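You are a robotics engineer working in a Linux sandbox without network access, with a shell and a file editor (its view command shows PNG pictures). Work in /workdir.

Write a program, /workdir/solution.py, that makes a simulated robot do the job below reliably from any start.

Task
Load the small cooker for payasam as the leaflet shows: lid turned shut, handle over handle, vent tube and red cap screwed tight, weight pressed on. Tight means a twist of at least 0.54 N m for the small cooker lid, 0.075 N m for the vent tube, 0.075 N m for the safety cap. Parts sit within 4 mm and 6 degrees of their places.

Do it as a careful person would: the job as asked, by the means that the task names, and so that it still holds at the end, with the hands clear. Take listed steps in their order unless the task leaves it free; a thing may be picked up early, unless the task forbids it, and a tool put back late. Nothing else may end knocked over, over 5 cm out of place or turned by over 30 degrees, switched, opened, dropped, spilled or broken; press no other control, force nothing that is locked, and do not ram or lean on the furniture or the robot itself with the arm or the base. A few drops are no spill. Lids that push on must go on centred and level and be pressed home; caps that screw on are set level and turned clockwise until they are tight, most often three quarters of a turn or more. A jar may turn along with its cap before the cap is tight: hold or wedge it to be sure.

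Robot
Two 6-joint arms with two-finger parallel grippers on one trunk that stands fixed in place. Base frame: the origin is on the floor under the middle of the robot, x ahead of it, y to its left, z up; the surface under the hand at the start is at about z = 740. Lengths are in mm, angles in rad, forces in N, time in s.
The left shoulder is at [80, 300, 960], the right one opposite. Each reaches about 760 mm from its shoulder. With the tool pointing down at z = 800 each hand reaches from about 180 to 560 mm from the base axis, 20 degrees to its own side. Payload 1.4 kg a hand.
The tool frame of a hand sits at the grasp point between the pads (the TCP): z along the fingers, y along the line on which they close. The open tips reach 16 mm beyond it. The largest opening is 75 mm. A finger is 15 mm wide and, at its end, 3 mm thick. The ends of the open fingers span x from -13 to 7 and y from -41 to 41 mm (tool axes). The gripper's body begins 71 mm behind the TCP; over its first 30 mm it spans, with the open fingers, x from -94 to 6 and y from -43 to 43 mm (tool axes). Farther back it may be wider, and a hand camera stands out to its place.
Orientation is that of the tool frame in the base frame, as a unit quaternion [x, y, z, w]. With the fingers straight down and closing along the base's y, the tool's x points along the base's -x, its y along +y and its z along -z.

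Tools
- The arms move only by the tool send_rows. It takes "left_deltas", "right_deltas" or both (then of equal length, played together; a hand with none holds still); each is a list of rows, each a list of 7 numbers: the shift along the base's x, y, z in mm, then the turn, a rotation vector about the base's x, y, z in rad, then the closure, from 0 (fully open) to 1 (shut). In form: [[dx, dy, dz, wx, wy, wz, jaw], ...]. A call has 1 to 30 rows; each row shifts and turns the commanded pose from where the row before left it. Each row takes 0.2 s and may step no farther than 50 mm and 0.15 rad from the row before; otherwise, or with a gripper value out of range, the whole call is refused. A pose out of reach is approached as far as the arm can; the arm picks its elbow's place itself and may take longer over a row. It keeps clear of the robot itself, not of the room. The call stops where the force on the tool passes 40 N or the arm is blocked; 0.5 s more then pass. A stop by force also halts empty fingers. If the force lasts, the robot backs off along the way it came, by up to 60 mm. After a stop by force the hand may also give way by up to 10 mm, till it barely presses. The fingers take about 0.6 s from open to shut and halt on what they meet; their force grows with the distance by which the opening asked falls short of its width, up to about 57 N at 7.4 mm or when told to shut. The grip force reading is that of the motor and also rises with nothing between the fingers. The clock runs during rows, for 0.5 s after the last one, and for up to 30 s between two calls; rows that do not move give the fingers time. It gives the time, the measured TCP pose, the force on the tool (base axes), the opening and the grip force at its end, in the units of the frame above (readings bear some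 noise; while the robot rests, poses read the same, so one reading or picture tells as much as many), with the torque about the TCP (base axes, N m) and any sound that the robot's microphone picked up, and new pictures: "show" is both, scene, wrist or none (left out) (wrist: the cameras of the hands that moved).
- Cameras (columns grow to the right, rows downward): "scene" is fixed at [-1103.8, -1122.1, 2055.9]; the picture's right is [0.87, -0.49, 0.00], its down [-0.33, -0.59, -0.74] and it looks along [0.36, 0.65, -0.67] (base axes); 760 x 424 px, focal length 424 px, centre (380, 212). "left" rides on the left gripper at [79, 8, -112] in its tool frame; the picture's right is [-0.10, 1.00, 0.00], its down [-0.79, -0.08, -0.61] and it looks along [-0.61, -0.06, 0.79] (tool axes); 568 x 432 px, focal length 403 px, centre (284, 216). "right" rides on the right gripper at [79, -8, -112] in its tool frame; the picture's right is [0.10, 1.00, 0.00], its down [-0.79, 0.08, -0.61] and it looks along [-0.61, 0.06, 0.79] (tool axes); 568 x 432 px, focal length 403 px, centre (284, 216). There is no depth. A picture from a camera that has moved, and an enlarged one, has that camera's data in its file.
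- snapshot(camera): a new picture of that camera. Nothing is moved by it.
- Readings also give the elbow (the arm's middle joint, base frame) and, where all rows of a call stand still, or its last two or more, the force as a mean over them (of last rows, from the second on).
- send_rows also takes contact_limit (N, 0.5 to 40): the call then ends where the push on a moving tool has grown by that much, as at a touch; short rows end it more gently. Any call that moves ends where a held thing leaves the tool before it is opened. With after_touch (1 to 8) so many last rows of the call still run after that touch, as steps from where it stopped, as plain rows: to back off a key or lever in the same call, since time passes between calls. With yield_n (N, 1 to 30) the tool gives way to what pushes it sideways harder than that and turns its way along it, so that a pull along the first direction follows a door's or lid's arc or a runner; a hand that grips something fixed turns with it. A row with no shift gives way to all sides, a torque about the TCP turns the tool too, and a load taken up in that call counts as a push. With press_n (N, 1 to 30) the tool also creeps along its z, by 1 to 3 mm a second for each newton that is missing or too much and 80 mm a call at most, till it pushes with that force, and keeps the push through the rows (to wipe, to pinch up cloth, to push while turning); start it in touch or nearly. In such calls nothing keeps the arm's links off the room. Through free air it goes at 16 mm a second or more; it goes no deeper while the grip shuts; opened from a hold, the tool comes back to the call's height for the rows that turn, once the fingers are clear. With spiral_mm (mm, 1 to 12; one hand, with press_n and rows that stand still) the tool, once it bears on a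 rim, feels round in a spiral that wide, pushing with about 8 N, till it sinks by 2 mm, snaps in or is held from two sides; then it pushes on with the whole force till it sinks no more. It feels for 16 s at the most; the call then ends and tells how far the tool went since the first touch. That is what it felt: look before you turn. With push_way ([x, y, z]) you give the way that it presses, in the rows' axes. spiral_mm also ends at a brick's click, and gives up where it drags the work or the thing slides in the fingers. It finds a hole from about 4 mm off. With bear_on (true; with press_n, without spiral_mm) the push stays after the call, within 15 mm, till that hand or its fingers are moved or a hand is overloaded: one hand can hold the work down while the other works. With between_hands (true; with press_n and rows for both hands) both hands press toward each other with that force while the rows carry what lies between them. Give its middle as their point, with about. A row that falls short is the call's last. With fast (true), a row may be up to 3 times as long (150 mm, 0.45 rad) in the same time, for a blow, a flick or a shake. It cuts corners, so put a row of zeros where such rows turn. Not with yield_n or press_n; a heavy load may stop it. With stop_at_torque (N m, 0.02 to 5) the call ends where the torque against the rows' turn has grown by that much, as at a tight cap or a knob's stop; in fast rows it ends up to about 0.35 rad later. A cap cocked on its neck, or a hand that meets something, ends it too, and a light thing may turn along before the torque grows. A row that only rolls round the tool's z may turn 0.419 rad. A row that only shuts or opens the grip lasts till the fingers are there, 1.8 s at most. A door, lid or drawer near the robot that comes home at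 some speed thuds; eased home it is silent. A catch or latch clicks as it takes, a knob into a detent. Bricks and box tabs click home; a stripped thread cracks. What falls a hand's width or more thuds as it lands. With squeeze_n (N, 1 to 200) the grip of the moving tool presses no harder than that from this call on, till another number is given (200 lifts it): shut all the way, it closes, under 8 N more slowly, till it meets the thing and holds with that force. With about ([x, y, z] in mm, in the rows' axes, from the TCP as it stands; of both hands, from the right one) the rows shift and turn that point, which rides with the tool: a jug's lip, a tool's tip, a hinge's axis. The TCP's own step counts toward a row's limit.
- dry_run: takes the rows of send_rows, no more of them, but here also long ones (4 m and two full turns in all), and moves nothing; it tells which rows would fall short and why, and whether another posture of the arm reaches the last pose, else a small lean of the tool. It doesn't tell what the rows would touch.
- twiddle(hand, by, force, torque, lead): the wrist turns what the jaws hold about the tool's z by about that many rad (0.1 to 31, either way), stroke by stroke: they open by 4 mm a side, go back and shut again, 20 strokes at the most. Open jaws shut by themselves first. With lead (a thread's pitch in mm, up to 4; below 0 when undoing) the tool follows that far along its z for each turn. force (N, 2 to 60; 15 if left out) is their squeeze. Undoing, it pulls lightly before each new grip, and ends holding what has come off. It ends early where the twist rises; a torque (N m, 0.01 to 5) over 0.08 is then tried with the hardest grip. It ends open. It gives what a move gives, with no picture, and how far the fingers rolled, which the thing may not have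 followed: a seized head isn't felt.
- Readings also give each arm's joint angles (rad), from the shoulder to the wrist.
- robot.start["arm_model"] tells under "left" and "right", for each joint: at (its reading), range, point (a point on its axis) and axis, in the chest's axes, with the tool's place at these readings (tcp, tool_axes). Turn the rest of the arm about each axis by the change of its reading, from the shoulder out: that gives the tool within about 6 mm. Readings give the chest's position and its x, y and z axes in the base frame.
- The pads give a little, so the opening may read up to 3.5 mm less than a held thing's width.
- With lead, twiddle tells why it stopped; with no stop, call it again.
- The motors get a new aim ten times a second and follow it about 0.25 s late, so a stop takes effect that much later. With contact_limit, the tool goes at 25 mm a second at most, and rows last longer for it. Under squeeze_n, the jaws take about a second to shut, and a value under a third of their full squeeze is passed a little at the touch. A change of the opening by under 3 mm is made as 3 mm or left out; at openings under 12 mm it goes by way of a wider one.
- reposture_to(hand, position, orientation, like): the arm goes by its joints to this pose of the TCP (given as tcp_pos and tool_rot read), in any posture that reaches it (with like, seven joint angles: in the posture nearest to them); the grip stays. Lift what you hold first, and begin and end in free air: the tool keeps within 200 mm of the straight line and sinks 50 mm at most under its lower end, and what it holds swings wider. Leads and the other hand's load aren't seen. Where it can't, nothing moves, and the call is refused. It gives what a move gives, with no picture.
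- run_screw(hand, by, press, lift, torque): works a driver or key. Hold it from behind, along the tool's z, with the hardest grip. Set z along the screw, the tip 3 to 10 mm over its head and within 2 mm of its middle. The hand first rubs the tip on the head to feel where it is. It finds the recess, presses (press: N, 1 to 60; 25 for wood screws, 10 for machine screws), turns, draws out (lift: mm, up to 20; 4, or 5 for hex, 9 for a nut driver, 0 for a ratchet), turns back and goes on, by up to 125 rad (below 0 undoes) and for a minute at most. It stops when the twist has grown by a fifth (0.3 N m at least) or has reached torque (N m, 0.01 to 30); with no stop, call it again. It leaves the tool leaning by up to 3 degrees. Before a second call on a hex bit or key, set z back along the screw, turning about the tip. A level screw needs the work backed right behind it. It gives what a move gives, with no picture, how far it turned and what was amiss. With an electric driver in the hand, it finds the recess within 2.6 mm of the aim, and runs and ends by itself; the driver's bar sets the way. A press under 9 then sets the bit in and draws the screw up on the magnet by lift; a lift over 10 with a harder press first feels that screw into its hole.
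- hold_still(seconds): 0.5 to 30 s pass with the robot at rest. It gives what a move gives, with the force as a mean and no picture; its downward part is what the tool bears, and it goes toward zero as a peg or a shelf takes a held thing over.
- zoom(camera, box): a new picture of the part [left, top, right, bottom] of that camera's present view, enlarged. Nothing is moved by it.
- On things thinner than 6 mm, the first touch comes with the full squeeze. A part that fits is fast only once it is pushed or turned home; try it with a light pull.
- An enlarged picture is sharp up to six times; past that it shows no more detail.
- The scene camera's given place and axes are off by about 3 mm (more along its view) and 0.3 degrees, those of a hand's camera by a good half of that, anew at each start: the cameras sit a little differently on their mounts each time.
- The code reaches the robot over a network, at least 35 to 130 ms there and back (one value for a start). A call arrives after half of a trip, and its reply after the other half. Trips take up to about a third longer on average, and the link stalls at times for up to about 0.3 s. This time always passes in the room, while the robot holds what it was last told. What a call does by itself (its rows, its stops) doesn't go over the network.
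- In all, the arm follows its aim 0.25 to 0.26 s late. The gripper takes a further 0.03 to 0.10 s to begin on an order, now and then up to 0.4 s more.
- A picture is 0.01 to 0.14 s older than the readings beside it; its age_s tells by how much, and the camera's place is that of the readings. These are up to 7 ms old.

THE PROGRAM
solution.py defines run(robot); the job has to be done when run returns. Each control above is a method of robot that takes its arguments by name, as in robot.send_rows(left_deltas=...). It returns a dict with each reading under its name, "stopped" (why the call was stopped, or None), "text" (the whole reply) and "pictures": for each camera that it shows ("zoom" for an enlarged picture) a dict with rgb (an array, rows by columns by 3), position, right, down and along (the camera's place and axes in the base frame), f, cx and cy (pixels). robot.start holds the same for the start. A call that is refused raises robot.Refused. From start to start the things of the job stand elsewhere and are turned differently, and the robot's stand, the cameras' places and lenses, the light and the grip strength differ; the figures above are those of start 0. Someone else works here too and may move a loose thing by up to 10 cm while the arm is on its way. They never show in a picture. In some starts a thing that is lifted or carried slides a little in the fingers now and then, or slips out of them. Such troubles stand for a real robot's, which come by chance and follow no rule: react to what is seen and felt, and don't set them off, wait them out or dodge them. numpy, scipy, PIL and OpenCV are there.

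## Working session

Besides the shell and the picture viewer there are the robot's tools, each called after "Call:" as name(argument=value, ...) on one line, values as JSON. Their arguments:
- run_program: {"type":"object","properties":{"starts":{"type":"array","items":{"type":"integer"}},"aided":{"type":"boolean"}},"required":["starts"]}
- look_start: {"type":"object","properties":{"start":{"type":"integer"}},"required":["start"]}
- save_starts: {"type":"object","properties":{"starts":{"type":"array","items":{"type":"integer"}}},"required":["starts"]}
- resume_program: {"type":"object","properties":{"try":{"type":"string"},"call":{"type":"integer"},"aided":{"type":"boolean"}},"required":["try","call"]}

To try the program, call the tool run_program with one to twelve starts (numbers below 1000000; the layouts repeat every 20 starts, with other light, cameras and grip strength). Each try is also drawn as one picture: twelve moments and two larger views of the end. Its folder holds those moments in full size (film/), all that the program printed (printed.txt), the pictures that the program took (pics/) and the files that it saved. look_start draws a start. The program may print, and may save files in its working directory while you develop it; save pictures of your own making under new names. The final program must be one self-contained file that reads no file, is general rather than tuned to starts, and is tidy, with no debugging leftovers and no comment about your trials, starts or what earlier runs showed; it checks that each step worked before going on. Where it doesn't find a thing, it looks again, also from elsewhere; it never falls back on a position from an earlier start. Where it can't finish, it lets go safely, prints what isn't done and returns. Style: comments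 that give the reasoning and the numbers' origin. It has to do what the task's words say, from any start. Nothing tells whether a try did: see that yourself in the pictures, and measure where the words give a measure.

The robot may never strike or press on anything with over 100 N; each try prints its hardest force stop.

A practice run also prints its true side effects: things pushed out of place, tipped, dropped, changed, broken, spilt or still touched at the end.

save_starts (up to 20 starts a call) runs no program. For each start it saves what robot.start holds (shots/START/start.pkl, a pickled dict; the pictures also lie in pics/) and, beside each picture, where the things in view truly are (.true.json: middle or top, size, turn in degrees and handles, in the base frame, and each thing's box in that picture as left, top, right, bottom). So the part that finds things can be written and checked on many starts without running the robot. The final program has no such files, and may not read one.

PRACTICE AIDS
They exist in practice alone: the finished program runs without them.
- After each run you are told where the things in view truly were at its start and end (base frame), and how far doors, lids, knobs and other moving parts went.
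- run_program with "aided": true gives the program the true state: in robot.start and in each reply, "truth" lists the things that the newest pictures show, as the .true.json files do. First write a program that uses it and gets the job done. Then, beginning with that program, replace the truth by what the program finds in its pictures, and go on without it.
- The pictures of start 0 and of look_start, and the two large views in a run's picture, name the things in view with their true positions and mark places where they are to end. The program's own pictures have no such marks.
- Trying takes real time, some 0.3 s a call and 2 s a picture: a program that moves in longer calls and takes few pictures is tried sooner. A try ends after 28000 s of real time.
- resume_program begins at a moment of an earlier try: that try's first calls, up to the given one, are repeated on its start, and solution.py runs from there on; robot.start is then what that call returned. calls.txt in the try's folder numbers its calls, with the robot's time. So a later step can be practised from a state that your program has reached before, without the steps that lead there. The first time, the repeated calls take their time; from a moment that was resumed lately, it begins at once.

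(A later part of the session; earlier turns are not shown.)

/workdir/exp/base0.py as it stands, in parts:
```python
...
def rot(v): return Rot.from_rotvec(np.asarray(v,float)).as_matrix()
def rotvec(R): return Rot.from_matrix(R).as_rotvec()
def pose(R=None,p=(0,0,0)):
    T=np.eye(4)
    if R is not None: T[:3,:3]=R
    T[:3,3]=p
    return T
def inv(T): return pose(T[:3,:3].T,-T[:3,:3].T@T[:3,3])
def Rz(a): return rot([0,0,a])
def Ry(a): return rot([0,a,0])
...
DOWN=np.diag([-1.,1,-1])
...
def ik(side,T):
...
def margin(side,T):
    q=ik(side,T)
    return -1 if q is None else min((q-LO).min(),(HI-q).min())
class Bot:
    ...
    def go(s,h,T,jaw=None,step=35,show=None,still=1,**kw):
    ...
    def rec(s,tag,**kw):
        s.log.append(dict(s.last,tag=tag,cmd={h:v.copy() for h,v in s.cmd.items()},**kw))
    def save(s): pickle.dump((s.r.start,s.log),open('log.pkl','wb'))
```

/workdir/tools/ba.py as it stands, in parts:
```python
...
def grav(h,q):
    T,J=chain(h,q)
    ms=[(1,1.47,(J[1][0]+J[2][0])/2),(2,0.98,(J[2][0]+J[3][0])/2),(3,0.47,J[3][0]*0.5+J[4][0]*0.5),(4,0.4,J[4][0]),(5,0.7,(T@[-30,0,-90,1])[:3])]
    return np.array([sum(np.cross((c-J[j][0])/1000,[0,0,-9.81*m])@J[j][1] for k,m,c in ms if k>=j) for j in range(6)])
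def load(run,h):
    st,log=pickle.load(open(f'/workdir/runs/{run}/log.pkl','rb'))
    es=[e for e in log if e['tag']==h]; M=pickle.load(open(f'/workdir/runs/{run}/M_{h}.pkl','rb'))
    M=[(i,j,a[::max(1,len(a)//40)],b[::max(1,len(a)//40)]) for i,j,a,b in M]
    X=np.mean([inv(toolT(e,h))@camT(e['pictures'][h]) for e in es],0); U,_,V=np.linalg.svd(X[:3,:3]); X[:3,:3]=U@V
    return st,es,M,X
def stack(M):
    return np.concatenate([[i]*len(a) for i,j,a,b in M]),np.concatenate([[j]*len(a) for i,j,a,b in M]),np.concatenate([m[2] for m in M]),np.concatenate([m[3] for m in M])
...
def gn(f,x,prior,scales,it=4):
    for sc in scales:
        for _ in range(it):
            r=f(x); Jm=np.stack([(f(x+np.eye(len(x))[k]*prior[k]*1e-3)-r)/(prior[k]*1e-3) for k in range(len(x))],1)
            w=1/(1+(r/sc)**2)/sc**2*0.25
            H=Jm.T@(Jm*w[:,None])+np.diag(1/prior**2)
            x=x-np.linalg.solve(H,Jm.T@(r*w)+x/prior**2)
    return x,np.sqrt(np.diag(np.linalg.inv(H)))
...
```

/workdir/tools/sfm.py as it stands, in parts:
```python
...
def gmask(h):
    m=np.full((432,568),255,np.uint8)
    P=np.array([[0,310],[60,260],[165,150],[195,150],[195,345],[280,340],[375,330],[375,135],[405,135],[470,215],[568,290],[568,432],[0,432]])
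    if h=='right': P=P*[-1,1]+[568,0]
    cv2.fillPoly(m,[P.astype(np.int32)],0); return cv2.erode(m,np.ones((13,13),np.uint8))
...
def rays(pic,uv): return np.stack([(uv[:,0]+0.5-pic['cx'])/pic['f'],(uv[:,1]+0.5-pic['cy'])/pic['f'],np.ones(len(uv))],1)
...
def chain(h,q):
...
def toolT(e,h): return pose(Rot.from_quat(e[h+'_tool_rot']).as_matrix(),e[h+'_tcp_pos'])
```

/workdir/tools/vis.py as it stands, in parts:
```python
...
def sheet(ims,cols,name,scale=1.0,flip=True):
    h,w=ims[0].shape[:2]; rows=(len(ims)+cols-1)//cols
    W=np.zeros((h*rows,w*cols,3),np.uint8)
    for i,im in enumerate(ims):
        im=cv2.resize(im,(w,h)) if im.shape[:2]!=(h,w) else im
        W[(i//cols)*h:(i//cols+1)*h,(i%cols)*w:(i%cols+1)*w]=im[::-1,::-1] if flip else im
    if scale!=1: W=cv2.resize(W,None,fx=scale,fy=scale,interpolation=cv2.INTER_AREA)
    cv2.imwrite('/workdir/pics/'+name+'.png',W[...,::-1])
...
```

```bash
cd /workdir; cat >> exp/base0.py <<'E'
def camT(pic):
    M=np.stack([pic['right'],pic['down'],pic['along']],1).astype(float)
    U,_,V=np.linalg.svd(M); return pose(U@V,pic['position'])
def proj(T,pic,P):
    Q=(np.asarray(P,float)-T[:3,3])@T[:3,:3]
    return np.stack([pic['f']*Q[...,0]/Q[...,2]+pic['cx']-0.5,pic['f']*Q[...,1]/Q[...,2]+pic['cy']-0.5],-1)
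def zoom_at(b,h,P,halfmm,tag):
    pic=b.last['pictures'][h] if h in b.last.get('pictures',{}) else b.pic
    b.pic=pic
    T=camT(pic); u,v=proj(T,pic,P); d=(np.array(P)-T[:3,3])@T[:3,2]; w=min(halfmm*402/d,215)
    u=np.clip(u,w*1.315,568-w*1.315); v=np.clip(v,w,432-w)
    z=b.r.zoom(camera=h,box=[int(u-w*1.315),int(v-w),int(u+w*1.315),int(v+w)])
    b.log.append(dict(z,tag=tag,h=h)); return z
def look_pose(tgt,az,el,dist,off=0.25):
    """camera looks at tgt from azimuth az (direction of view), el below horizontal"""
    v=np.array([-0.61,0,0.79]); v=Ry(off)@v
    e0=np.arctan2(v[2],-v[0])
    R=Rz(az)@Ry(el-e0)@DOWN
    return pose(R,np.array(tgt)-R@v*dist-R@[79,0,-112])
E
cat > exp/e2.py <<'E'
def run(robot):
    b=Bot(robot)
    tr={t['name']:np.array(t['centre']) for t in robot.start['truth']}
    def look(h,tgt,az,el,dist,half,tag):
        T=look_pose(tgt,np.radians(az),np.radians(el),dist)
        if margin(h,T)<0.02: print('no',tag,T[:3,3].round(),ik(h,T)); return
        if T[2,3]<790: print('low',tag,T[:3,3].round()); return
        U=b.cmd[h].copy(); 
        if U[2,3]<930: U[2,3]=930; b.go(h,U,still=0)
        U=T.copy(); U[2,3]=max(U[2,3],930); b.go(h,U,still=0)
        b.go(h,T,show='wrist',still=2); b.rec(tag,h=h); zoom_at(b,h,tgt,half,tag+'_z')
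    # gripper of right seen by left
    b.go('right',pose(DOWN,[360,-120,980]))
    G=np.array([380,-120,1050])
    look('left',G,-90,5,330,130,'grip_side')
    b.go('right',pose(Rz(-np.pi/2)@DOWN,[360,-120,980]))
    look('left',G+[-20,-20,0],-90,5,330,130,'grip_front')
    b.go('right',pose(Rz(-np.pi/2)@DOWN,[360,-120,980]),jaw=1.0,still=5)
    look('left',G+[-20,-20,0],-90,5,330,130,'grip_front_shut')
    b.go('right',pose(Rz(np.pi/2)@DOWN,[360,-120,980]),jaw=1.0,still=5)
    look('left',G+[-20,20,0],-90,5,330,130,'grip_back_shut')
    b.go('right',pose(DOWN,[300,-400,980]),jaw=0)
    lid=tr['small cooker lid']+[5,48,0]
    look('left',lid+[0,25,10],0,25,260,45,'studs')
    look('left',lid+[0,-40,0],0,20,330,125,'lid')
    look('left',tr['cooker grid'],-60,30,280,60,'grid')
    look('left',tr['cooker grid'],-60,65,250,65,'grid2')
    look('left',tr['pan cover'],-70,25,280,55,'cover')
    b.go('left',pose(DOWN,[300,300,1000]))
    look('right',tr['vent tube'],-25,55,230,30,'vent')
    look('right',tr['safety cap'],-25,40,230,30,'cap')
    look('right',tr['whistle weight'],-70,45,230,35,'weight')
    look('right',tr['rubber gasket'],-50,35,280,80,'gasket')
    look('right',tr['dal pan'],0,50,230,60,'dal')
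    look('right',tr['jaggery pan'],0,45,230,60,'jag')
    look('right',tr['small cooker']+[38,0,30],60,25,330,115,'cooker')
    look('right',tr['small cooker']+[38,0,0],30,65,330,115,'cooker2')
    b.save()
E
cat exp/base0.py exp/e2.py > solution.py
```

```text
(no output)
```

Call:
run_program(starts=[0], aided=true)

```text
start 0: the program ran to its end; ended at 87 s after 67 calls; force stops 0; side effects: none; picture: runs/006_start0/film.png
truly, at the start (base frame, mm): small cooker middle [395.0, -180.0, 801.0], turned 180.0 degrees; cooker grid middle [454.0, 11.0, 753.0], turned 84.0 degrees; dal pan middle [310.0, -365.0, 762.0], turned 90.0 degrees; jaggery pan middle [460.0, -365.0, 762.0], turned 90.0 degrees; pan cover middle [295.0, 29.0, 757.0], turned 84.0 degrees; rubber gasket middle [439.0, -609.0, 749.0], turned -110.0 degrees; small cooker lid middle [397.0, 215.0, 769.0], turned -96.0 degrees; vent tube middle [561.0, -339.0, 750.0], turned 65.0 degrees; safety cap middle [418.0, -455.0, 751.0], turned -110.0 degrees; whistle weight middle [222.0, -461.0, 752.0], turned 89.0 degrees; green tray middle [390.0, 159.0, 746.0], turned -96.0 degrees; green tray middle [385.0, -505.0, 746.0], turned -90.0 degrees; cooker leaflet middle [702.0, -187.0, 873.0], turned -93.0 degrees
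truly, at the end (base frame, mm): small cooker middle [395.0, -180.0, 801.0], turned 180.0 degrees; cooker grid middle [454.0, 11.0, 753.0], turned 84.0 degrees; dal pan middle [310.0, -365.0, 762.0], turned 90.0 degrees; jaggery pan middle [460.0, -365.0, 762.0], turned 90.0 degrees; pan cover middle [295.0, 29.0, 757.0], turned 84.0 degrees; rubber gasket middle [439.0, -609.0, 749.0], turned -110.0 degrees; small cooker lid middle [397.0, 215.0, 769.0], turned -96.0 degrees; vent tube middle [561.0, -339.0, 750.0], turned 65.0 degrees; safety cap middle [418.0, -455.0, 751.0], turned -110.0 degrees; whistle weight middle [222.0, -461.0, 752.0], turned 89.0 degrees; green tray middle [390.0, 159.0, 746.0], turned -96.0 degrees; cooker leaflet middle [702.0, -187.0, 873.0], turned -93.0 degrees; green tray middle [385.0, -505.0, 746.0], turned -90.0 degrees
!! left hand out of reach, approached as far as the arm can: row 1 (row 1: the arm would meet the robot's body; short by 15.0 mm and 0.017 rad)
!! left hand out of reach, approached as far as the arm can: row 1 (row 1: the arm would meet the robot's body; short by 35.0 mm and 0.017 rad)
!! left hand out of reach, approached as far as the arm can: row 5 (row 5: joint 4 at its end (1 is at the shoulder); short by 7.0 mm and 0.052 rad)
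!! left hand out of reach, approached as far as the arm can: row 2 (row 2: joint 4 at its end (1 is at the shoulder); short by 31.0 mm and 0.0 rad)
!! right hand out of reach, approached as far as the arm can: row 3 (row 3: the arm would meet the robot's body; short by 24.0 mm and 0.0 rad)
```

```bash
cd /workdir; python3 - <<'E'
exec(open('/workdir/tools/vis.py').read())
st,log=pickle.load(open('runs/006_start0/log.pkl','rb'))
Z=[e for e in log if e['tag'].endswith('_z')]
print([e['tag'] for e in Z])
sheet([e['pictures']['zoom']['rgb'] for e in Z[:8]],3,'a')
sheet([e['pictures']['zoom']['rgb'] for e in Z[8:]],3,'b')
E
```

```text
['grip_side_z', 'grip_front_z', 'grip_front_shut_z', 'grip_back_shut_z', 'studs_z', 'lid_z', 'grid_z', 'grid2_z', 'cover_z', 'vent_z', 'cap_z', 'weight_z', 'gasket_z', 'dal_z', 'jag_z', 'cooker_z', 'cooker2_z']
```

View /workdir/pics/a.png

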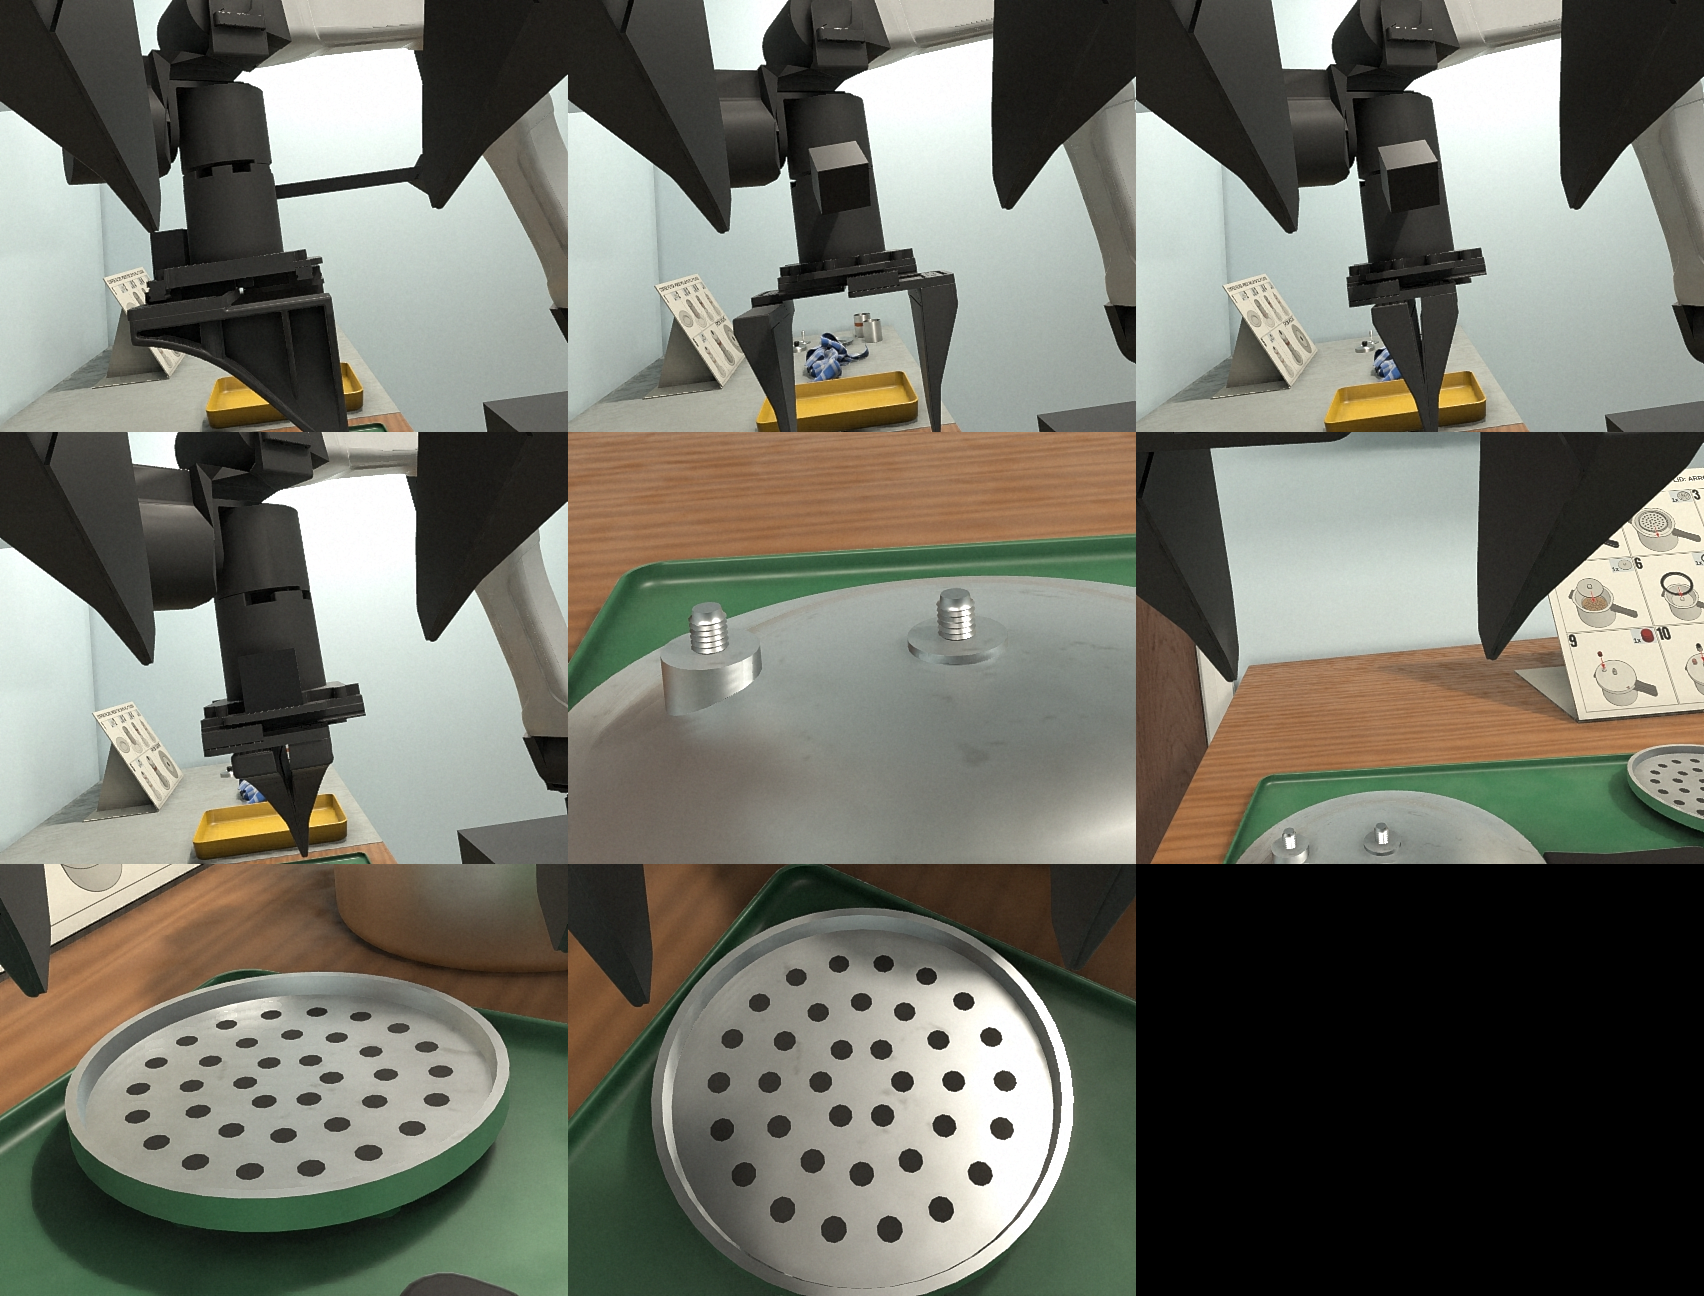

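View /workdir/pics/b.png

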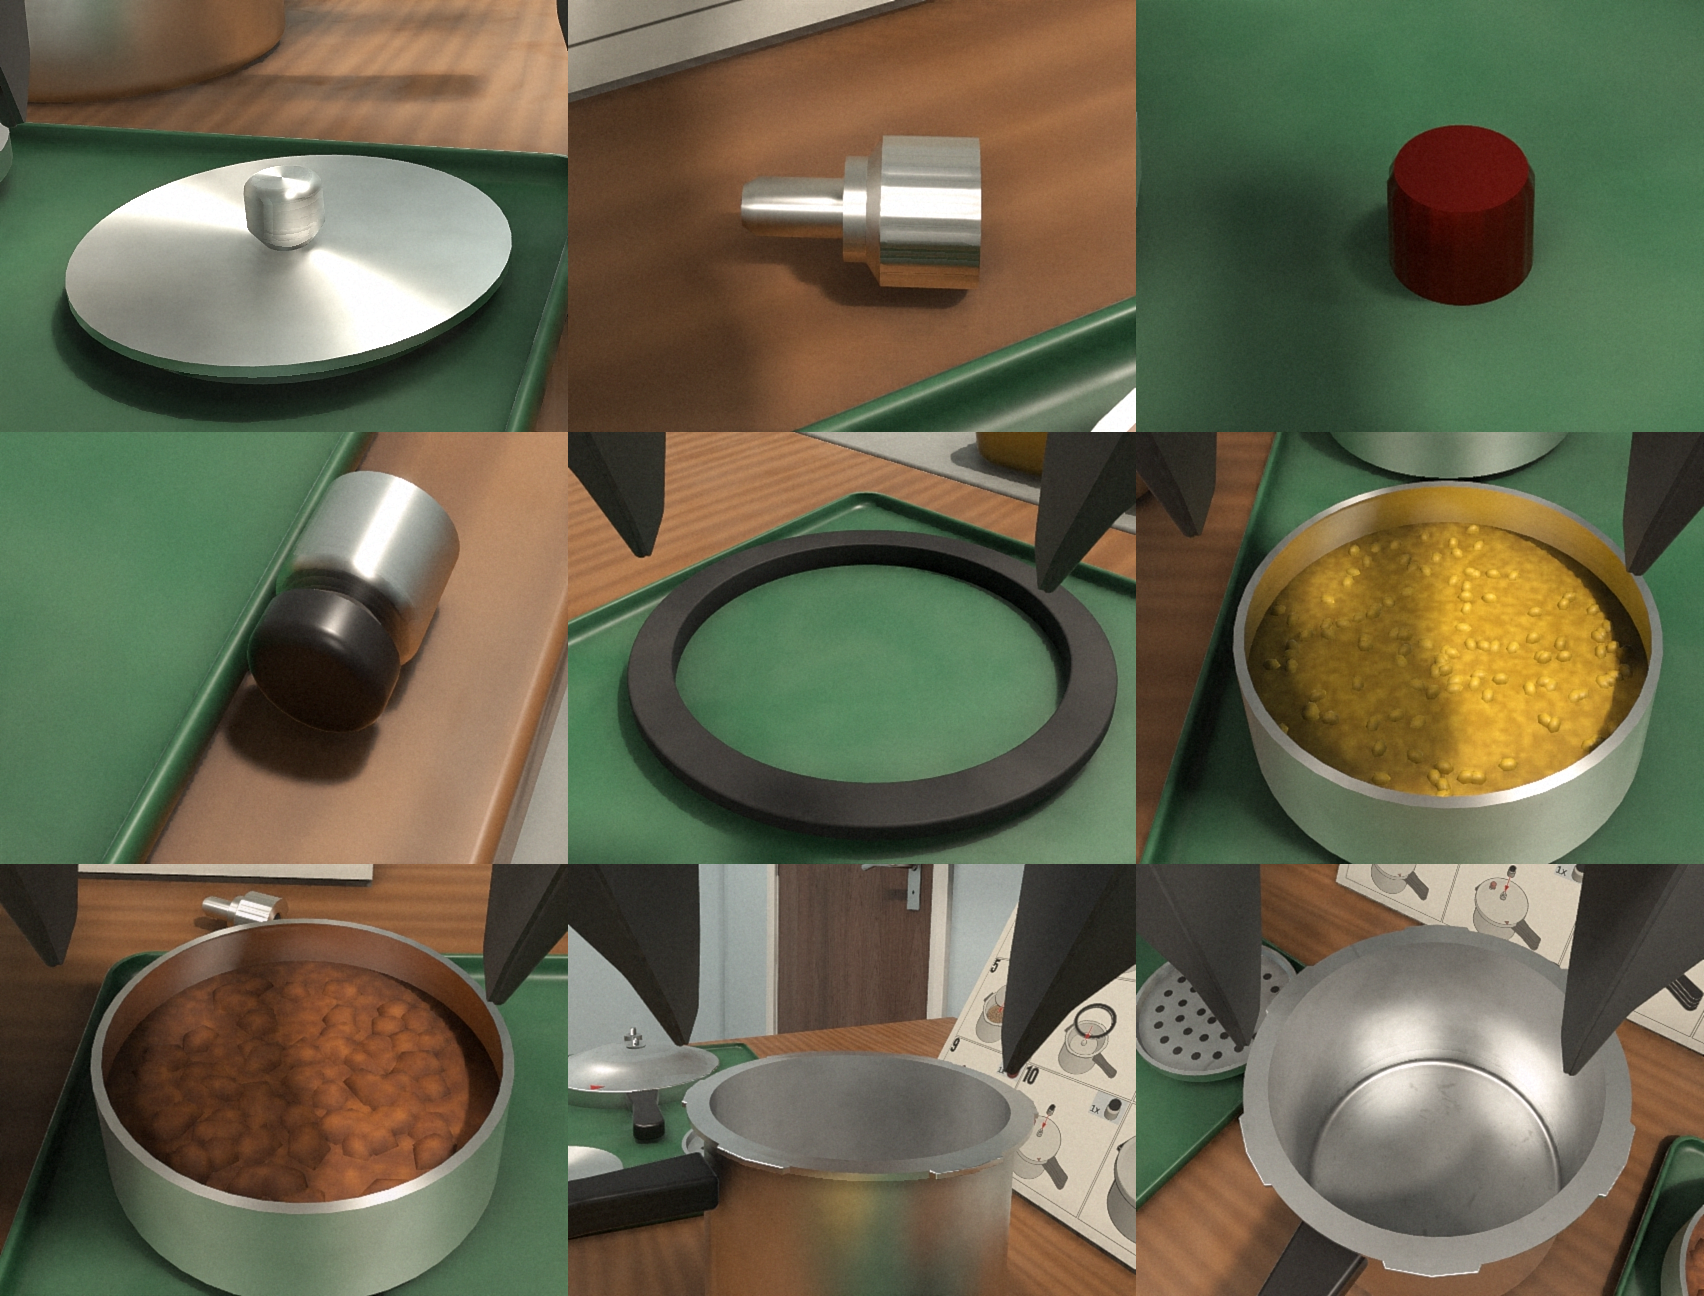

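```bash
cd /workdir
python3 - <<'E'
exec(open('/workdir/tools/sfm.py').read())
np.set_printoptions(suppress=True,precision=2,linewidth=200)
for s in range(20):
    st=pickle.load(open(f'shots/{s}/start.pkl','rb')); o=[]
    for h in('left','right'):
        im=cv2.GaussianBlur(st['pictures'][h]['rgb'].astype(np.float32),(0,0),1); m=gmask(h)>0
        a=(im[...,1]-im[...,0])/(im[...,1]+im[...,0]+1); b=(im[...,1]-im[...,2])/(im[...,1]+im[...,2]+1)
        g=m&(a>0.13); w=m&(a<-0.1); f=(~m)&(np.arange(432)[:,None]>385)
        o.append(f"green a{np.percentile(a[g],[5,50,95])} b{np.median(b[g]):.2f} L{np.median(im[g][:,1]):.0f} wood a{np.percentile(a[w],[5,50,95])} b{np.median(b[w]):.2f} grip {np.median(a[f]):.2f},{np.median(b[f]):.2f} L{np.median(im[f][:,1]):.0f}")
    if s%2==0: print(s,o[s//2%2])
    pic=st['pictures']['right']
    if s<6: print((inv(toolT(st,'right'))@camT(pic))[:3,3],(inv(toolT(st,'left'))@camT(st['pictures']['left']))[:3,3])
E
```

```text
0 green a[0.14 0.18 0.22] b0.16 L134 wood a[-0.19 -0.17 -0.11] b0.20 grip -0.01,0.03 L88
[  77.78   -6.89 -112.47] [  79.88    7.93 -112.49]
[  79.58   -7.88 -112.28] [  78.4     7.9  -112.57]
2 green a[0.17 0.21 0.26] b0.16 L142 wood a[-0.19 -0.15 -0.11] b0.17 grip -0.02,0.02 L62
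[  78.47   -7.11 -112.05] [  80.48    7.68 -112.22]
[  77.89   -7.88 -111.9 ] [  79.68    8.36 -112.64]
4 green a[0.17 0.21 0.25] b0.15 L134 wood a[-0.17 -0.14 -0.11] b0.18 grip 0.01,0.03 L59
[  78.99   -8.04 -112.15] [  78.63    8.18 -112.59]
[  79.34   -7.19 -112.27] [  79.12    6.71 -112.55]
6 green a[0.14 0.19 0.25] b0.13 L167 wood a[-0.18 -0.16 -0.12] b0.17 grip -0.00,0.01 L72
8 green a[0.17 0.21 0.25] b0.15 L112 wood a[-0.18 -0.15 -0.11] b0.17 grip 0.00,0.01 L61
10 green a[0.14 0.19 0.26] b0.15 L127 wood a[-0.19 -0.17 -0.11] b0.19 grip -0.01,0.02 L57
12 green a[0.17 0.22 0.26] b0.10 L99 wood a[-0.17 -0.14 -0.11] b0.13 grip 0.02,-0.03 L59
14 green a[0.16 0.21 0.26] b0.20 L125 wood a[-0.19 -0.17 -0.1 ] b0.22 grip -0.02,0.05 L54
16 green a[0.17 0.22 0.27] b0.18 L68 wood a[-0.19 -0.15 -0.11] b0.18 grip -0.01,0.04 L40
18 green a[0.14 0.19 0.23] b0.14 L102 wood a[-0.2  -0.18 -0.12] b0.18 grip -0.01,0.01 L53
```

```bash
cd /workdir; python3 - <<'E'
exec(open('/workdir/tools/sfm.py').read())
np.set_printoptions(suppress=True,precision=3,linewidth=200)
def jq(e,h):
    j=np.array(e[h+'_joint angles'])[[0,1,3,4,5,6]]
    return np.array([-j[0],j[1],j[2],j[3],j[4]-np.pi/2,j[5]]) if h=='left' else np.array([j[0],j[1],j[2],j[3],np.pi/2-j[4],-j[5]])
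def six(T): return np.r_[T[:3,3],np.degrees(rotvec(T[:3,:3]))]
for run in ('005_start0','005_start9'):
  st,log=pickle.load(open(f'runs/{run}/log.pkl','rb'))
  for h in('right','left'):
    es=[e for e in log if e['tag']==h]
    A=np.array([six(inv(chain(h,jq(e,h))[0])@toolT(e,h)) for e in es]); print(h,'tcp vs joints',A.mean(0),A.std(0))
    X=[inv(chain(h,jq(e,h))[0])@camT(e['pictures'][h]) for e in es]; A=np.array([six(inv(X[0])@x) for x in X]); print('   cam vs joints',np.mean(X,0)[:3,3],A.std(0))
    X=[inv(toolT(e,h))@camT(e['pictures'][h]) for e in es]; A=np.array([six(inv(X[0])@x) for x in X]); print('   cam vs tcp',np.mean(X,0)[:3,3],A.std(0))
    A=np.array([toolT(e,h)[:3,3]-e['cmd'][h][:3,3] for e in es]); print('   tcp-cmd',A.mean(0),A.std(0))
print(st['arm_model']['left']['point'],st['arm_model']['left']['at'],st['arm_model']['left']['tcp'])
print(log[3]['text'])
E
```

```text
right tcp vs joints [ 0.107  0.021  0.032 -0.016  0.014 -0.001] [0.277 0.178 0.222 0.065 0.06  0.056]
   cam vs joints [  78.465   -7.402 -112.013] [0.548 0.393 0.328 0.065 0.078 0.077]
   cam vs tcp [  78.386   -7.39  -112.028] [0.557 0.392 0.283 0.063 0.062 0.055]
   tcp-cmd [ 0.444  0.427 -0.125] [1.143 1.027 0.676]
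left tcp vs joints [ 0.056  0.008 -0.103 -0.023  0.013  0.019] [0.258 0.186 0.219 0.07  0.065 0.062]
   cam vs joints [  79.716    7.782 -112.749] [0.709 0.344 0.25  0.081 0.072 0.055]
   cam vs tcp [  79.688    7.793 -112.625] [0.697 0.295 0.184 0.06  0.079 0.044]
   tcp-cmd [ 0.661  0.022 -0.888] [0.853 0.877 0.597]
right tcp vs joints [-0.002 -0.007 -0.055  0.014 -0.011 -0.008] [0.241 0.186 0.243 0.084 0.053 0.06 ]
   cam vs joints [  78.402   -8.09  -111.992] [0.515 0.354 0.466 0.068 0.06  0.042]
   cam vs tcp [  78.384   -8.099 -111.949] [0.576 0.411 0.326 0.05  0.048 0.062]
   tcp-cmd [-0.843 -0.683 -0.037] [1.39  1.51  1.227]
left tcp vs joints [ 0.041  0.017 -0.011  0.007  0.013 -0.023] [0.236 0.243 0.315 0.065 0.064 0.063]
   cam vs joints [  79.094    8.371 -112.75 ] [0.363 0.697 0.453 0.062 0.059 0.048]
   cam vs tcp [  79.074    8.374 -112.722] [0.38  0.619 0.438 0.054 0.059 0.04 ]
   tcp-cmd [ 0.302  0.587 -1.046] [1.62  1.054 1.032]
[[60.0, 300.0, -40.9], [80.0, 299.9, 0.0], [80.0, 299.9, 0.0], [100.7, 299.9, 263.2], [351.4, 299.5, 290.4], [390.3, 299.4, 216.1], [350.6, 299.4, 181.1]] [0.00175, 0.07837, 0.0, 1.62455, 1.4467, 1.56696, -0.00454] [305.5, 299.1, 50.5]
time: 11.2
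left_tcp_pos: [305.6, 299.0, 1010.5]
left_tool_rot: [0.003, 1.0, -0.002, -0.004]
left_contact_force: [-0.3, 0.2, 0.3]
left_ft_torque: [0.03, -0.02, 0.05]
left_gripper_width: 75.0
left_gripper_force: 0.1
left_joint angles: [0.002, 0.079, 0.0, 1.625, 1.447, 1.567, -0.005]
left_elbow: [101.0, 299.9, 1222.8]
right_tcp_pos: [324.5, -425.4, 1002.7]
right_tool_rot: [0.316, 0.947, -0.053, -0.011]
right_contact_force: [0.6, 0.9, -0.8]
right_ft_torque: [0.01, -0.03, 0.03]
right_gripper_width: 75.0
right_gripper_force: 0.1
right_joint angles: [-0.415, 0.26, 0.0, 1.442, 1.452, 1.679, 0.23]
right_elbow: [141.0, -335.0, 1215.1]
right joints allow a turn about the tool's z of: [1.92, -2.443]
chest position: [-0.1, -0.2, 959.9]
chest axes: [[1.0, 0.0, 0.0], [0.0, 1.0, 0.0], [0.0, 0.0, 1.0]]
```

```bash
cd /workdir; python3 - <<'E'
exec(open('/workdir/tools/sfm.py').read())
ims=[]
for s in range(10):
    st=pickle.load(open(f'shots/{s}/start.pkl','rb'))
    im=st['pictures']['left']['rgb']
    a=np.vstack([im[150:200,150:200],im[135:185,365:415],im[335:385,275:325]])
    a=cv2.resize(np.clip(a*1.5,0,255).astype(np.uint8),None,fx=3,fy=3,interpolation=cv2.INTER_CUBIC)
    a[::30,::3]=(255,0,255); a[::3,::30]=(255,0,255)
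    ims.append(a)
sheet(ims,10,'a',flip=False)
E
```

```text
(no output)
```

View /workdir/pics/a.png

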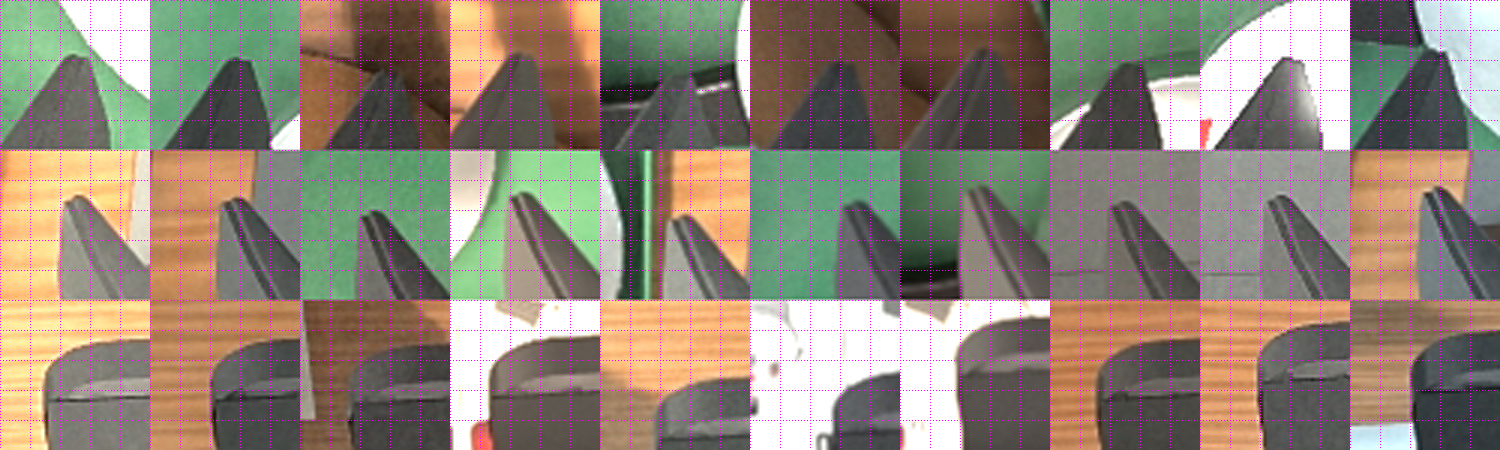

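```bash
cd /workdir; cat > tools/traycal.py <<'E'
exec(open('/workdir/tools/ba.py').read().split("if __name__")[0])
from scipy.ndimage import map_coordinates
def jq(e,h):
    j=np.array(e[h+'_joint angles'])[[0,1,3,4,5,6]]
    a=np.array([-j[0],j[1],j[2],j[3],j[4]-np.pi/2,j[5]]) if h=='left' else np.array([j[0],j[1],j[2],j[3],np.pi/2-j[4],-j[5]])
    return a
def mount(h):
    sg=1 if h=='left' else -1
    M=np.array([[-0.097*sg,-0.7872,-0.609],[0.9953,-0.077*sg,-0.0595*sg],[0,-0.6118,0.791]]); U,_,V=np.linalg.svd(M)
    return pose(U@V,[79,8*sg,-112.3])
def tray_edge(pic,h):
    im=cv2.GaussianBlur(pic['rgb'].astype(np.float32),(0,0),0.8)
    a=(im[...,1]-im[...,0])/(im[...,1]+im[...,0]+8)
    cs,_=cv2.findContours((a>0.02).astype(np.uint8),cv2.RETR_LIST,cv2.CHAIN_APPROX_NONE)
    p=np.concatenate([c[::3,0] for c in cs if len(c)>60]).astype(float)
    p=p[(gmask(h)[p[:,1].astype(int),p[:,0].astype(int)]>0)&(p.min(1)>5)&(p[:,0]<562)]
    s=cv2.GaussianBlur(a,(0,0),2); at=lambda A,p:map_coordinates(A,p.T[::-1],order=1,mode='nearest')
    n=np.stack([at(np.gradient(s,axis=1),p),at(np.gradient(s,axis=0),p)],1); n/=np.linalg.norm(n,axis=1,keepdims=True)+1e-9
    ok=(at(a,p+3*n)>0.1)&(at(a,p-3*n)<-0.06)&(at(a,p-8*n)<-0.08)&(at(a,p+12*n)>0.1)
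    p,n=p[ok],n[ok]
    for _ in range(2):
        sl=at(a,p+.5*n)-at(a,p-.5*n); p=p-n*np.clip((at(a,p)-0.02)/np.maximum(sl,0.02),-1,1)[:,None]
    return p,n
def tray_res(T,ray,trays,g):
    """pixel distance of rays from the nearer tray outline"""
    d=ray@T[:3,:3].T; best=None
    for x,y,yaw in trays:
        out=[]
        for z,inset in ((g[0],g[1]),(740,g[2])):
            t=(z-T[2,3])/np.minimum(d[:,2],-0.05); P=T[:2,3]+d[:,:2]*t[:,None]-[x,y]
            P=np.abs(P@Rz(yaw)[:2,:2])-[150-inset-g[3],210-inset-g[3]]
            out.append((np.linalg.norm(np.maximum(P,0),axis=1)+np.minimum(P.max(1),0)-g[3])*402/t)
        r=np.minimum(*out)
        best=r if best is None else np.where(np.abs(r)<np.abs(best),r,best)
    return best
if __name__=='__main__':
 for run in ('005_start0','005_start9'):
  st,log=pickle.load(open(f'/workdir/runs/{run}/log.pkl','rb'))
  tr0=np.array([[*t['centre'][:2],np.radians(t['yaw']+90)] for t in st['truth'] if t['name']=='green tray'])
  for h in('right','left'):
    es=[e for e in log if e['tag']==h]
    Q=[(jq(e,h)+ik(h,toolT(e,h)))/2 for e in es]; G=[grav(h,q) for q in Q]; d=np.radians(1); X=mount(h)
    E=[rays(e['pictures'][h],tray_edge(e['pictures'][h],h)[0][::2]) for e in es]
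    def poses(x,dq=None):
        Xc=X@pose(rot(x[12:15]*d),x[15:18])
        return [chain(h,q+(x[:6]+x[6:12]*g+(0 if dq is None else dq[k]))*d)[0]@Xc for k,(q,g) in enumerate(zip(Q,G))]
    g0=np.array([750,0,3,15.])
    def res(x,dq=None): return np.concatenate([tray_res(T,e,tr0+x[18:24].reshape(2,3)*[1,1,d],g0+x[24:28]) for T,e in zip(poses(x,dq),E)])
    pr=np.array([2]*6+[.01,.3,.3,1,1,1]+[.2]*3+[2]*3+[.3]*6+[2,2,3,5],float)
    x,s=gn(res,np.zeros(28),pr,[30,10,3,1,.5])
    r=res(x); print(run,h,len(r),'med',np.median(np.abs(r))); print(x); print(s)
    n=len(es)
    f=lambda y:res(x+y[:28],y[28:].reshape(n,6))
    y,s=gn(f,np.zeros(28+6*n),np.r_[pr,[.3]*6*n],[.5,.3],2)
    print('free med',np.median(np.abs(f(y))),'std dq',y[28:].reshape(n,6).std(0)); print(x+y[:28])
    pickle.dump((Q,G,x+y[:28],y[28:].reshape(n,6),poses(x+y[:28],y[28:].reshape(n,6))),open(f'/workdir/runs/{run}/B_{h}.pkl','wb'))
E
time python3 tools/traycal.py
```

```text
005_start0 right 1598 med 1.2141742093146068
[-1.07  1.82 -4.32  1.35  2.96 -1.92  0.   -0.11  0.52 -0.46  0.22 -0.15 -0.34  0.25  0.29 -2.72 -0.56 -1.79 -0.    0.03  0.02 -0.56  0.37 -0.26 -2.1  -3.75 -4.66 -2.03]
[0.06 0.17 0.7  0.21 0.02 0.2  0.01 0.01 0.11 0.14 0.23 0.88 0.06 0.12 0.16 0.57 0.73 0.86 0.3  0.3  0.29 0.29 0.29 0.07 1.26 0.22 0.63 0.79]
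free med 0.1585606806545865 std dq [0.1  0.06 0.07 0.07 0.17 0.08]
[-1.08  0.84 -2.85 -0.25  2.85 -2.09  0.   -0.06  0.63 -0.4  -0.37 -0.01 -0.44  0.12  0.15 -1.24  0.63  2.56  0.03  0.09  0.   -0.64  0.39 -0.2  -1.96 -0.31 -2.1  -0.69]
005_start0 left 1532 med 0.34335175912955235
[ 0.3  -1.33 -0.45 -1.62 -0.3  -1.08  0.    0.09  0.36  0.09  0.75  0.79 -0.04 -0.07 -0.05  0.48 -0.89  2.07 -0.21 -0.01 -0.31  0.08 -0.03 -0.12 -2.55  1.19  2.23 -0.79]
[0.05 0.14 0.59 0.17 0.02 0.2  0.01 0.01 0.09 0.11 0.19 0.8  0.05 0.12 0.16 0.51 0.6  0.81 0.25 0.27 0.05 0.29 0.3  0.2  0.91 0.18 1.36 0.67]
free med 0.08258270782547569 std dq [0.07 0.1  0.07 0.07 0.1  0.1 ]
[-0.29 -0.81 -0.33 -1.67  0.21 -0.5   0.    0.04  0.3   0.5   0.38  0.95 -0.07 -0.18 -0.15  0.6   0.02  0.53 -0.01  0.02 -0.34  0.01  0.01 -0.03 -1.21  0.95  0.91  0.14]
005_start9 right 1961 med 0.6310646074345693
[ 0.39  0.67 -3.56  1.48  1.    4.3   0.   -0.03  0.6  -0.33  1.31 -0.66 -0.11  0.28  0.29 -4.35 -1.68 -2.69  0.01  0.17 -0.11 -0.82  0.18  0.76 -3.72 -1.61 -3.28  0.35]
[0.05 0.14 0.64 0.17 0.02 0.2  0.01 0.01 0.11 0.13 0.18 0.79 0.04 0.12 0.16 0.53 0.63 0.73 0.3  0.29 0.29 0.28 0.29 0.06 0.91 0.19 0.33 0.56]
free med 0.1193867844437508 std dq [0.1  0.06 0.06 0.05 0.12 0.07]
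[ 0.1   0.34 -2.92  0.73  1.18  4.11  0.   -0.01  0.62  0.04  0.7  -0.56 -0.05  0.17  0.15 -2.5  -0.1  -0.94  0.    0.24  0.01 -0.88  0.18  0.38 -4.15 -0.59 -2.68  0.08]
005_start9 left 1205 med 0.5154372574684049
[-0.86 -4.09  2.46 -6.11 -0.15  1.12  0.    0.28  0.13  0.47  2.63  0.52 -0.36 -0.08 -0.1   0.97  0.87  0.64  0.48 -0.05 -1.12 -0.    0.06 -0.06  3.53  4.98  4.33  4.21]
[0.05 0.26 0.74 0.21 0.03 0.21 0.01 0.01 0.11 0.12 0.21 0.89 0.08 0.12 0.16 0.55 0.79 0.89 0.29 0.3  0.07 0.3  0.3  0.29 0.84 0.26 0.42 1.  ]
free med 0.08166616482220238 std dq [0.14 0.11 0.05 0.08 0.13 0.11]
[-1.03 -4.64  2.9  -6.41  0.11  1.27  0.    0.26  0.17  0.34  2.45  0.6  -0.23 -0.12 -0.14  1.07  2.7  -1.66  0.63 -0.12 -1.12 -0.    0.09 -0.13  5.24  3.87  3.26  1.93]
real	0m28.160s
user	0m31.340s
sys	0m0.324s
```

```bash
cd /workdir; cat > tools/rz.py <<'E'
exec(open('/workdir/tools/traycal.py').read().split("if __name__")[0])
def grads(pic,sig=0.7):
    im=np.sqrt(cv2.GaussianBlur(pic['rgb'].astype(np.float32),(0,0),sig)+4)
    return cv2.Scharr(im,-1,1,0)/32,cv2.Scharr(im,-1,0,1)/32
def samp(A,uv):
    uv=uv.astype(np.float32); sh=uv.shape[:-1]; uv=uv.reshape(sh[0],-1,2)
    return cv2.remap(A,uv[...,0],uv[...,1],cv2.INTER_LINEAR).reshape(sh+A.shape[2:])
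def rzmap(views,c,rs,zs,n=60):
    a=np.arange(n)*2*np.pi/n; S=np.zeros((len(zs),len(rs))); N=S+1e-6
    e=np.stack([np.cos(a),np.sin(a),0*a],1); t=np.stack([-np.sin(a),np.cos(a),0*a],1)
    P=rs[None,:,None,None]*e+np.array([c[0],c[1],0])+zs[:,None,None,None]*[0,0,1]
    for pic,T,m in views:
        if (np.array([c[0],c[1],zs[0]])-T[:3,3])@T[:3,2]<120: continue
        gx,gy=grads(pic); uv=proj(T,pic,P); d=proj(T,pic,P+t)-uv; d/=np.linalg.norm(d,axis=-1,keepdims=True)
        g=np.linalg.norm(samp(gx,uv)*d[...,1:]-samp(gy,uv)*d[...,:1],axis=-1); ok=samp(m,uv)>250
        S+=(np.tanh(g/1.5)*ok).sum(-1); N+=ok.sum(-1)
    return S/N
def peaks(S,rs,zs,k=6):
    from scipy.ndimage import maximum_filter
    I,J=np.nonzero(S==maximum_filter(S,7)); o=np.argsort(-S[I,J])[:k]
    return [(round(float(rs[J[i]]),1),round(float(zs[I[i]]),1),round(float(S[I[i],J[i]]),2)) for i in o]
if __name__=='__main__':
  ims=[]
  for run in ('005_start0','005_start9'):
    st,log=pickle.load(open(f'/workdir/runs/{run}/log.pkl','rb'))
    tr={t['name']:t for t in st['truth']}
    V={h:[(e['pictures'][h],T,gmask(h)) for e,T in zip([e for e in log if e['tag']==h],pickle.load(open(f'/workdir/runs/{run}/B_{h}.pkl','rb'))[4])] for h in('left','right')}
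    for n,h,r0,z0,off in(('dal pan','right',38,740,0),('jaggery pan','right',38,740,0),('rubber gasket','right',60,730,0),('small cooker','right',64,830,38),('cooker grid','left',40,735,0),('pan cover','left',38,730,0),('small cooker lid','left',72,735,48)):
        t=tr[n]; y=np.radians(t['yaw']); c=np.array(t['centre'][:2])-off*np.array([np.cos(y),np.sin(y)])
        rs=np.arange(r0,r0+30,.3); zs=np.arange(z0,z0+48,.6)
        S=rzmap(V[h],c,rs,zs); print(n,peaks(S,rs,zs,4))
        ims.append(cv2.applyColorMap(cv2.resize((S[::-1]/S.max()*255).astype(np.uint8),(200,320)),cv2.COLORMAP_INFERNO)[...,::-1])
  sheet(ims,7,'a',flip=False)
E
time python3 tools/rz.py
```

```text
Traceback (most recent call last):
  File "/workdir/tools/rz.py", line 1, in <module>
    exec(open('/workdir/tools/traycal.py').read().split("if __name__")[0])
    ~~~~^^^^^^^^^^^^^^^^^^^^^^^^^^^^^^^^^^^^^^^^^^^^^^^^^^^^^^^^^^^^^^^^^^
  File "<string>", line 1
    exec(open('/workdir/tools/ba.py').read().split("
                                                   ^
SyntaxError: unterminated string literal (detected at line 1)

real	0m0.042s
user	0m0.026s
sys	0m0.014s
```

View /workdir/pics/a.png

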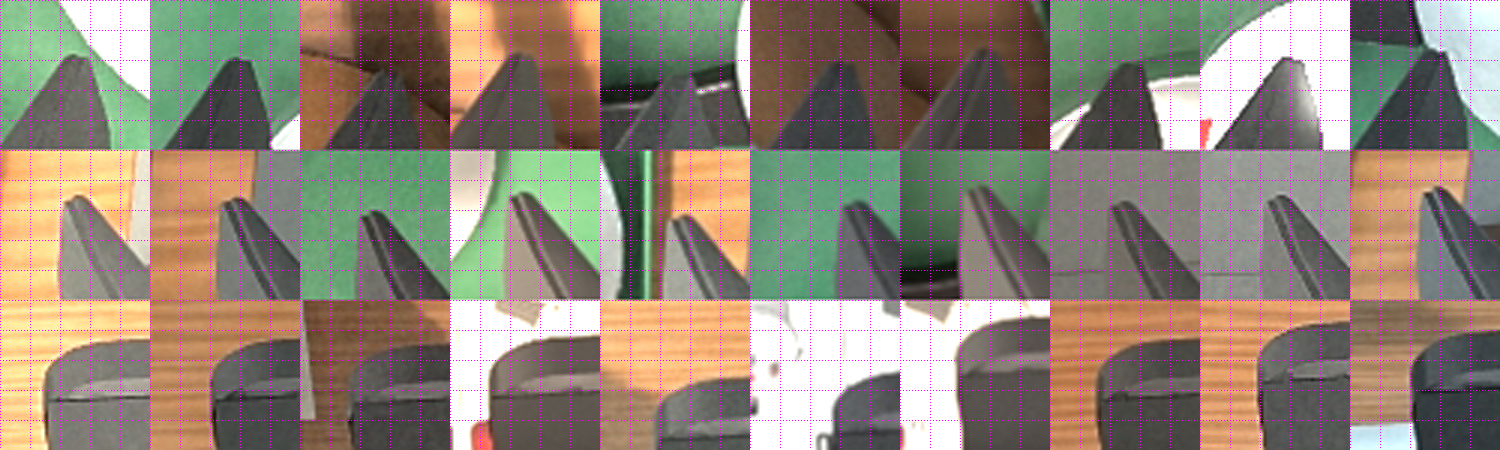

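```bash
cd /workdir/tools; sed -i "1s/.*/from vis import */" sfm.py; sed -i "1s/.*/from sfm import */" ba.py; sed -i "1s/.*/from ba import */" traycal.py; sed -i "1s/.*/from traycal import */" rz.py; cd ..; time python3 tools/rz.py
```

```text
dal pan [(54.2, 778.4, 0.78), (51.2, 777.8, 0.73), (50.3, 769.4, 0.49), (55.1, 758.0, 0.45)]
jaggery pan [(51.2, 777.8, 0.82), (54.5, 778.4, 0.74), (52.7, 780.8, 0.73), (54.5, 747.2, 0.5)]
rubber gasket [(69.9, 751.6, 0.68), (67.2, 746.2, 0.6), (84.9, 752.2, 0.58), (86.7, 749.8, 0.54)]
small cooker [(90.4, 861.8, 0.34), (88.3, 862.4, 0.33), (83.5, 858.2, 0.32), (78.4, 854.6, 0.22)]
cooker grid [(59.8, 760.2, 0.9), (55.9, 753.6, 0.54), (58.9, 750.6, 0.54), (44.2, 754.2, 0.46)]
pan cover [(56.0, 751.6, 0.86), (66.5, 754.0, 0.21), (64.7, 755.8, 0.21), (43.7, 742.6, 0.04)]
small cooker lid [(92.4, 760.2, 0.92), (80.4, 756.0, 0.09), (81.0, 763.8, 0.09)]
dal pan [(52.7, 776.0, 0.79), (49.4, 764.6, 0.52), (56.9, 748.4, 0.48), (46.4, 761.0, 0.42)]
jaggery pan [(51.2, 774.2, 0.73), (55.1, 774.8, 0.6), (55.4, 744.8, 0.47), (47.9, 765.2, 0.42)]
rubber gasket [(69.9, 749.8, 0.73), (84.6, 750.4, 0.68), (67.2, 744.4, 0.62), (72.9, 736.0, 0.55)]
small cooker [(87.4, 858.2, 0.45), (74.8, 859.4, 0.34), (81.1, 866.6, 0.26), (87.4, 872.6, 0.18)]
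cooker grid [(59.5, 762.0, 0.82), (60.7, 756.6, 0.6), (58.3, 752.4, 0.54), (55.3, 755.4, 0.5)]
pan cover [(59.0, 752.8, 0.49), (59.6, 758.2, 0.47), (62.6, 745.0, 0.46), (65.9, 752.2, 0.29)]
small cooker lid [(93.6, 766.8, 0.49), (88.8, 738.0, 0.16), (77.4, 740.4, 0.15), (79.8, 737.4, 0.15)]
real	0m21.394s
user	0m20.223s
sys	0m1.867s
```

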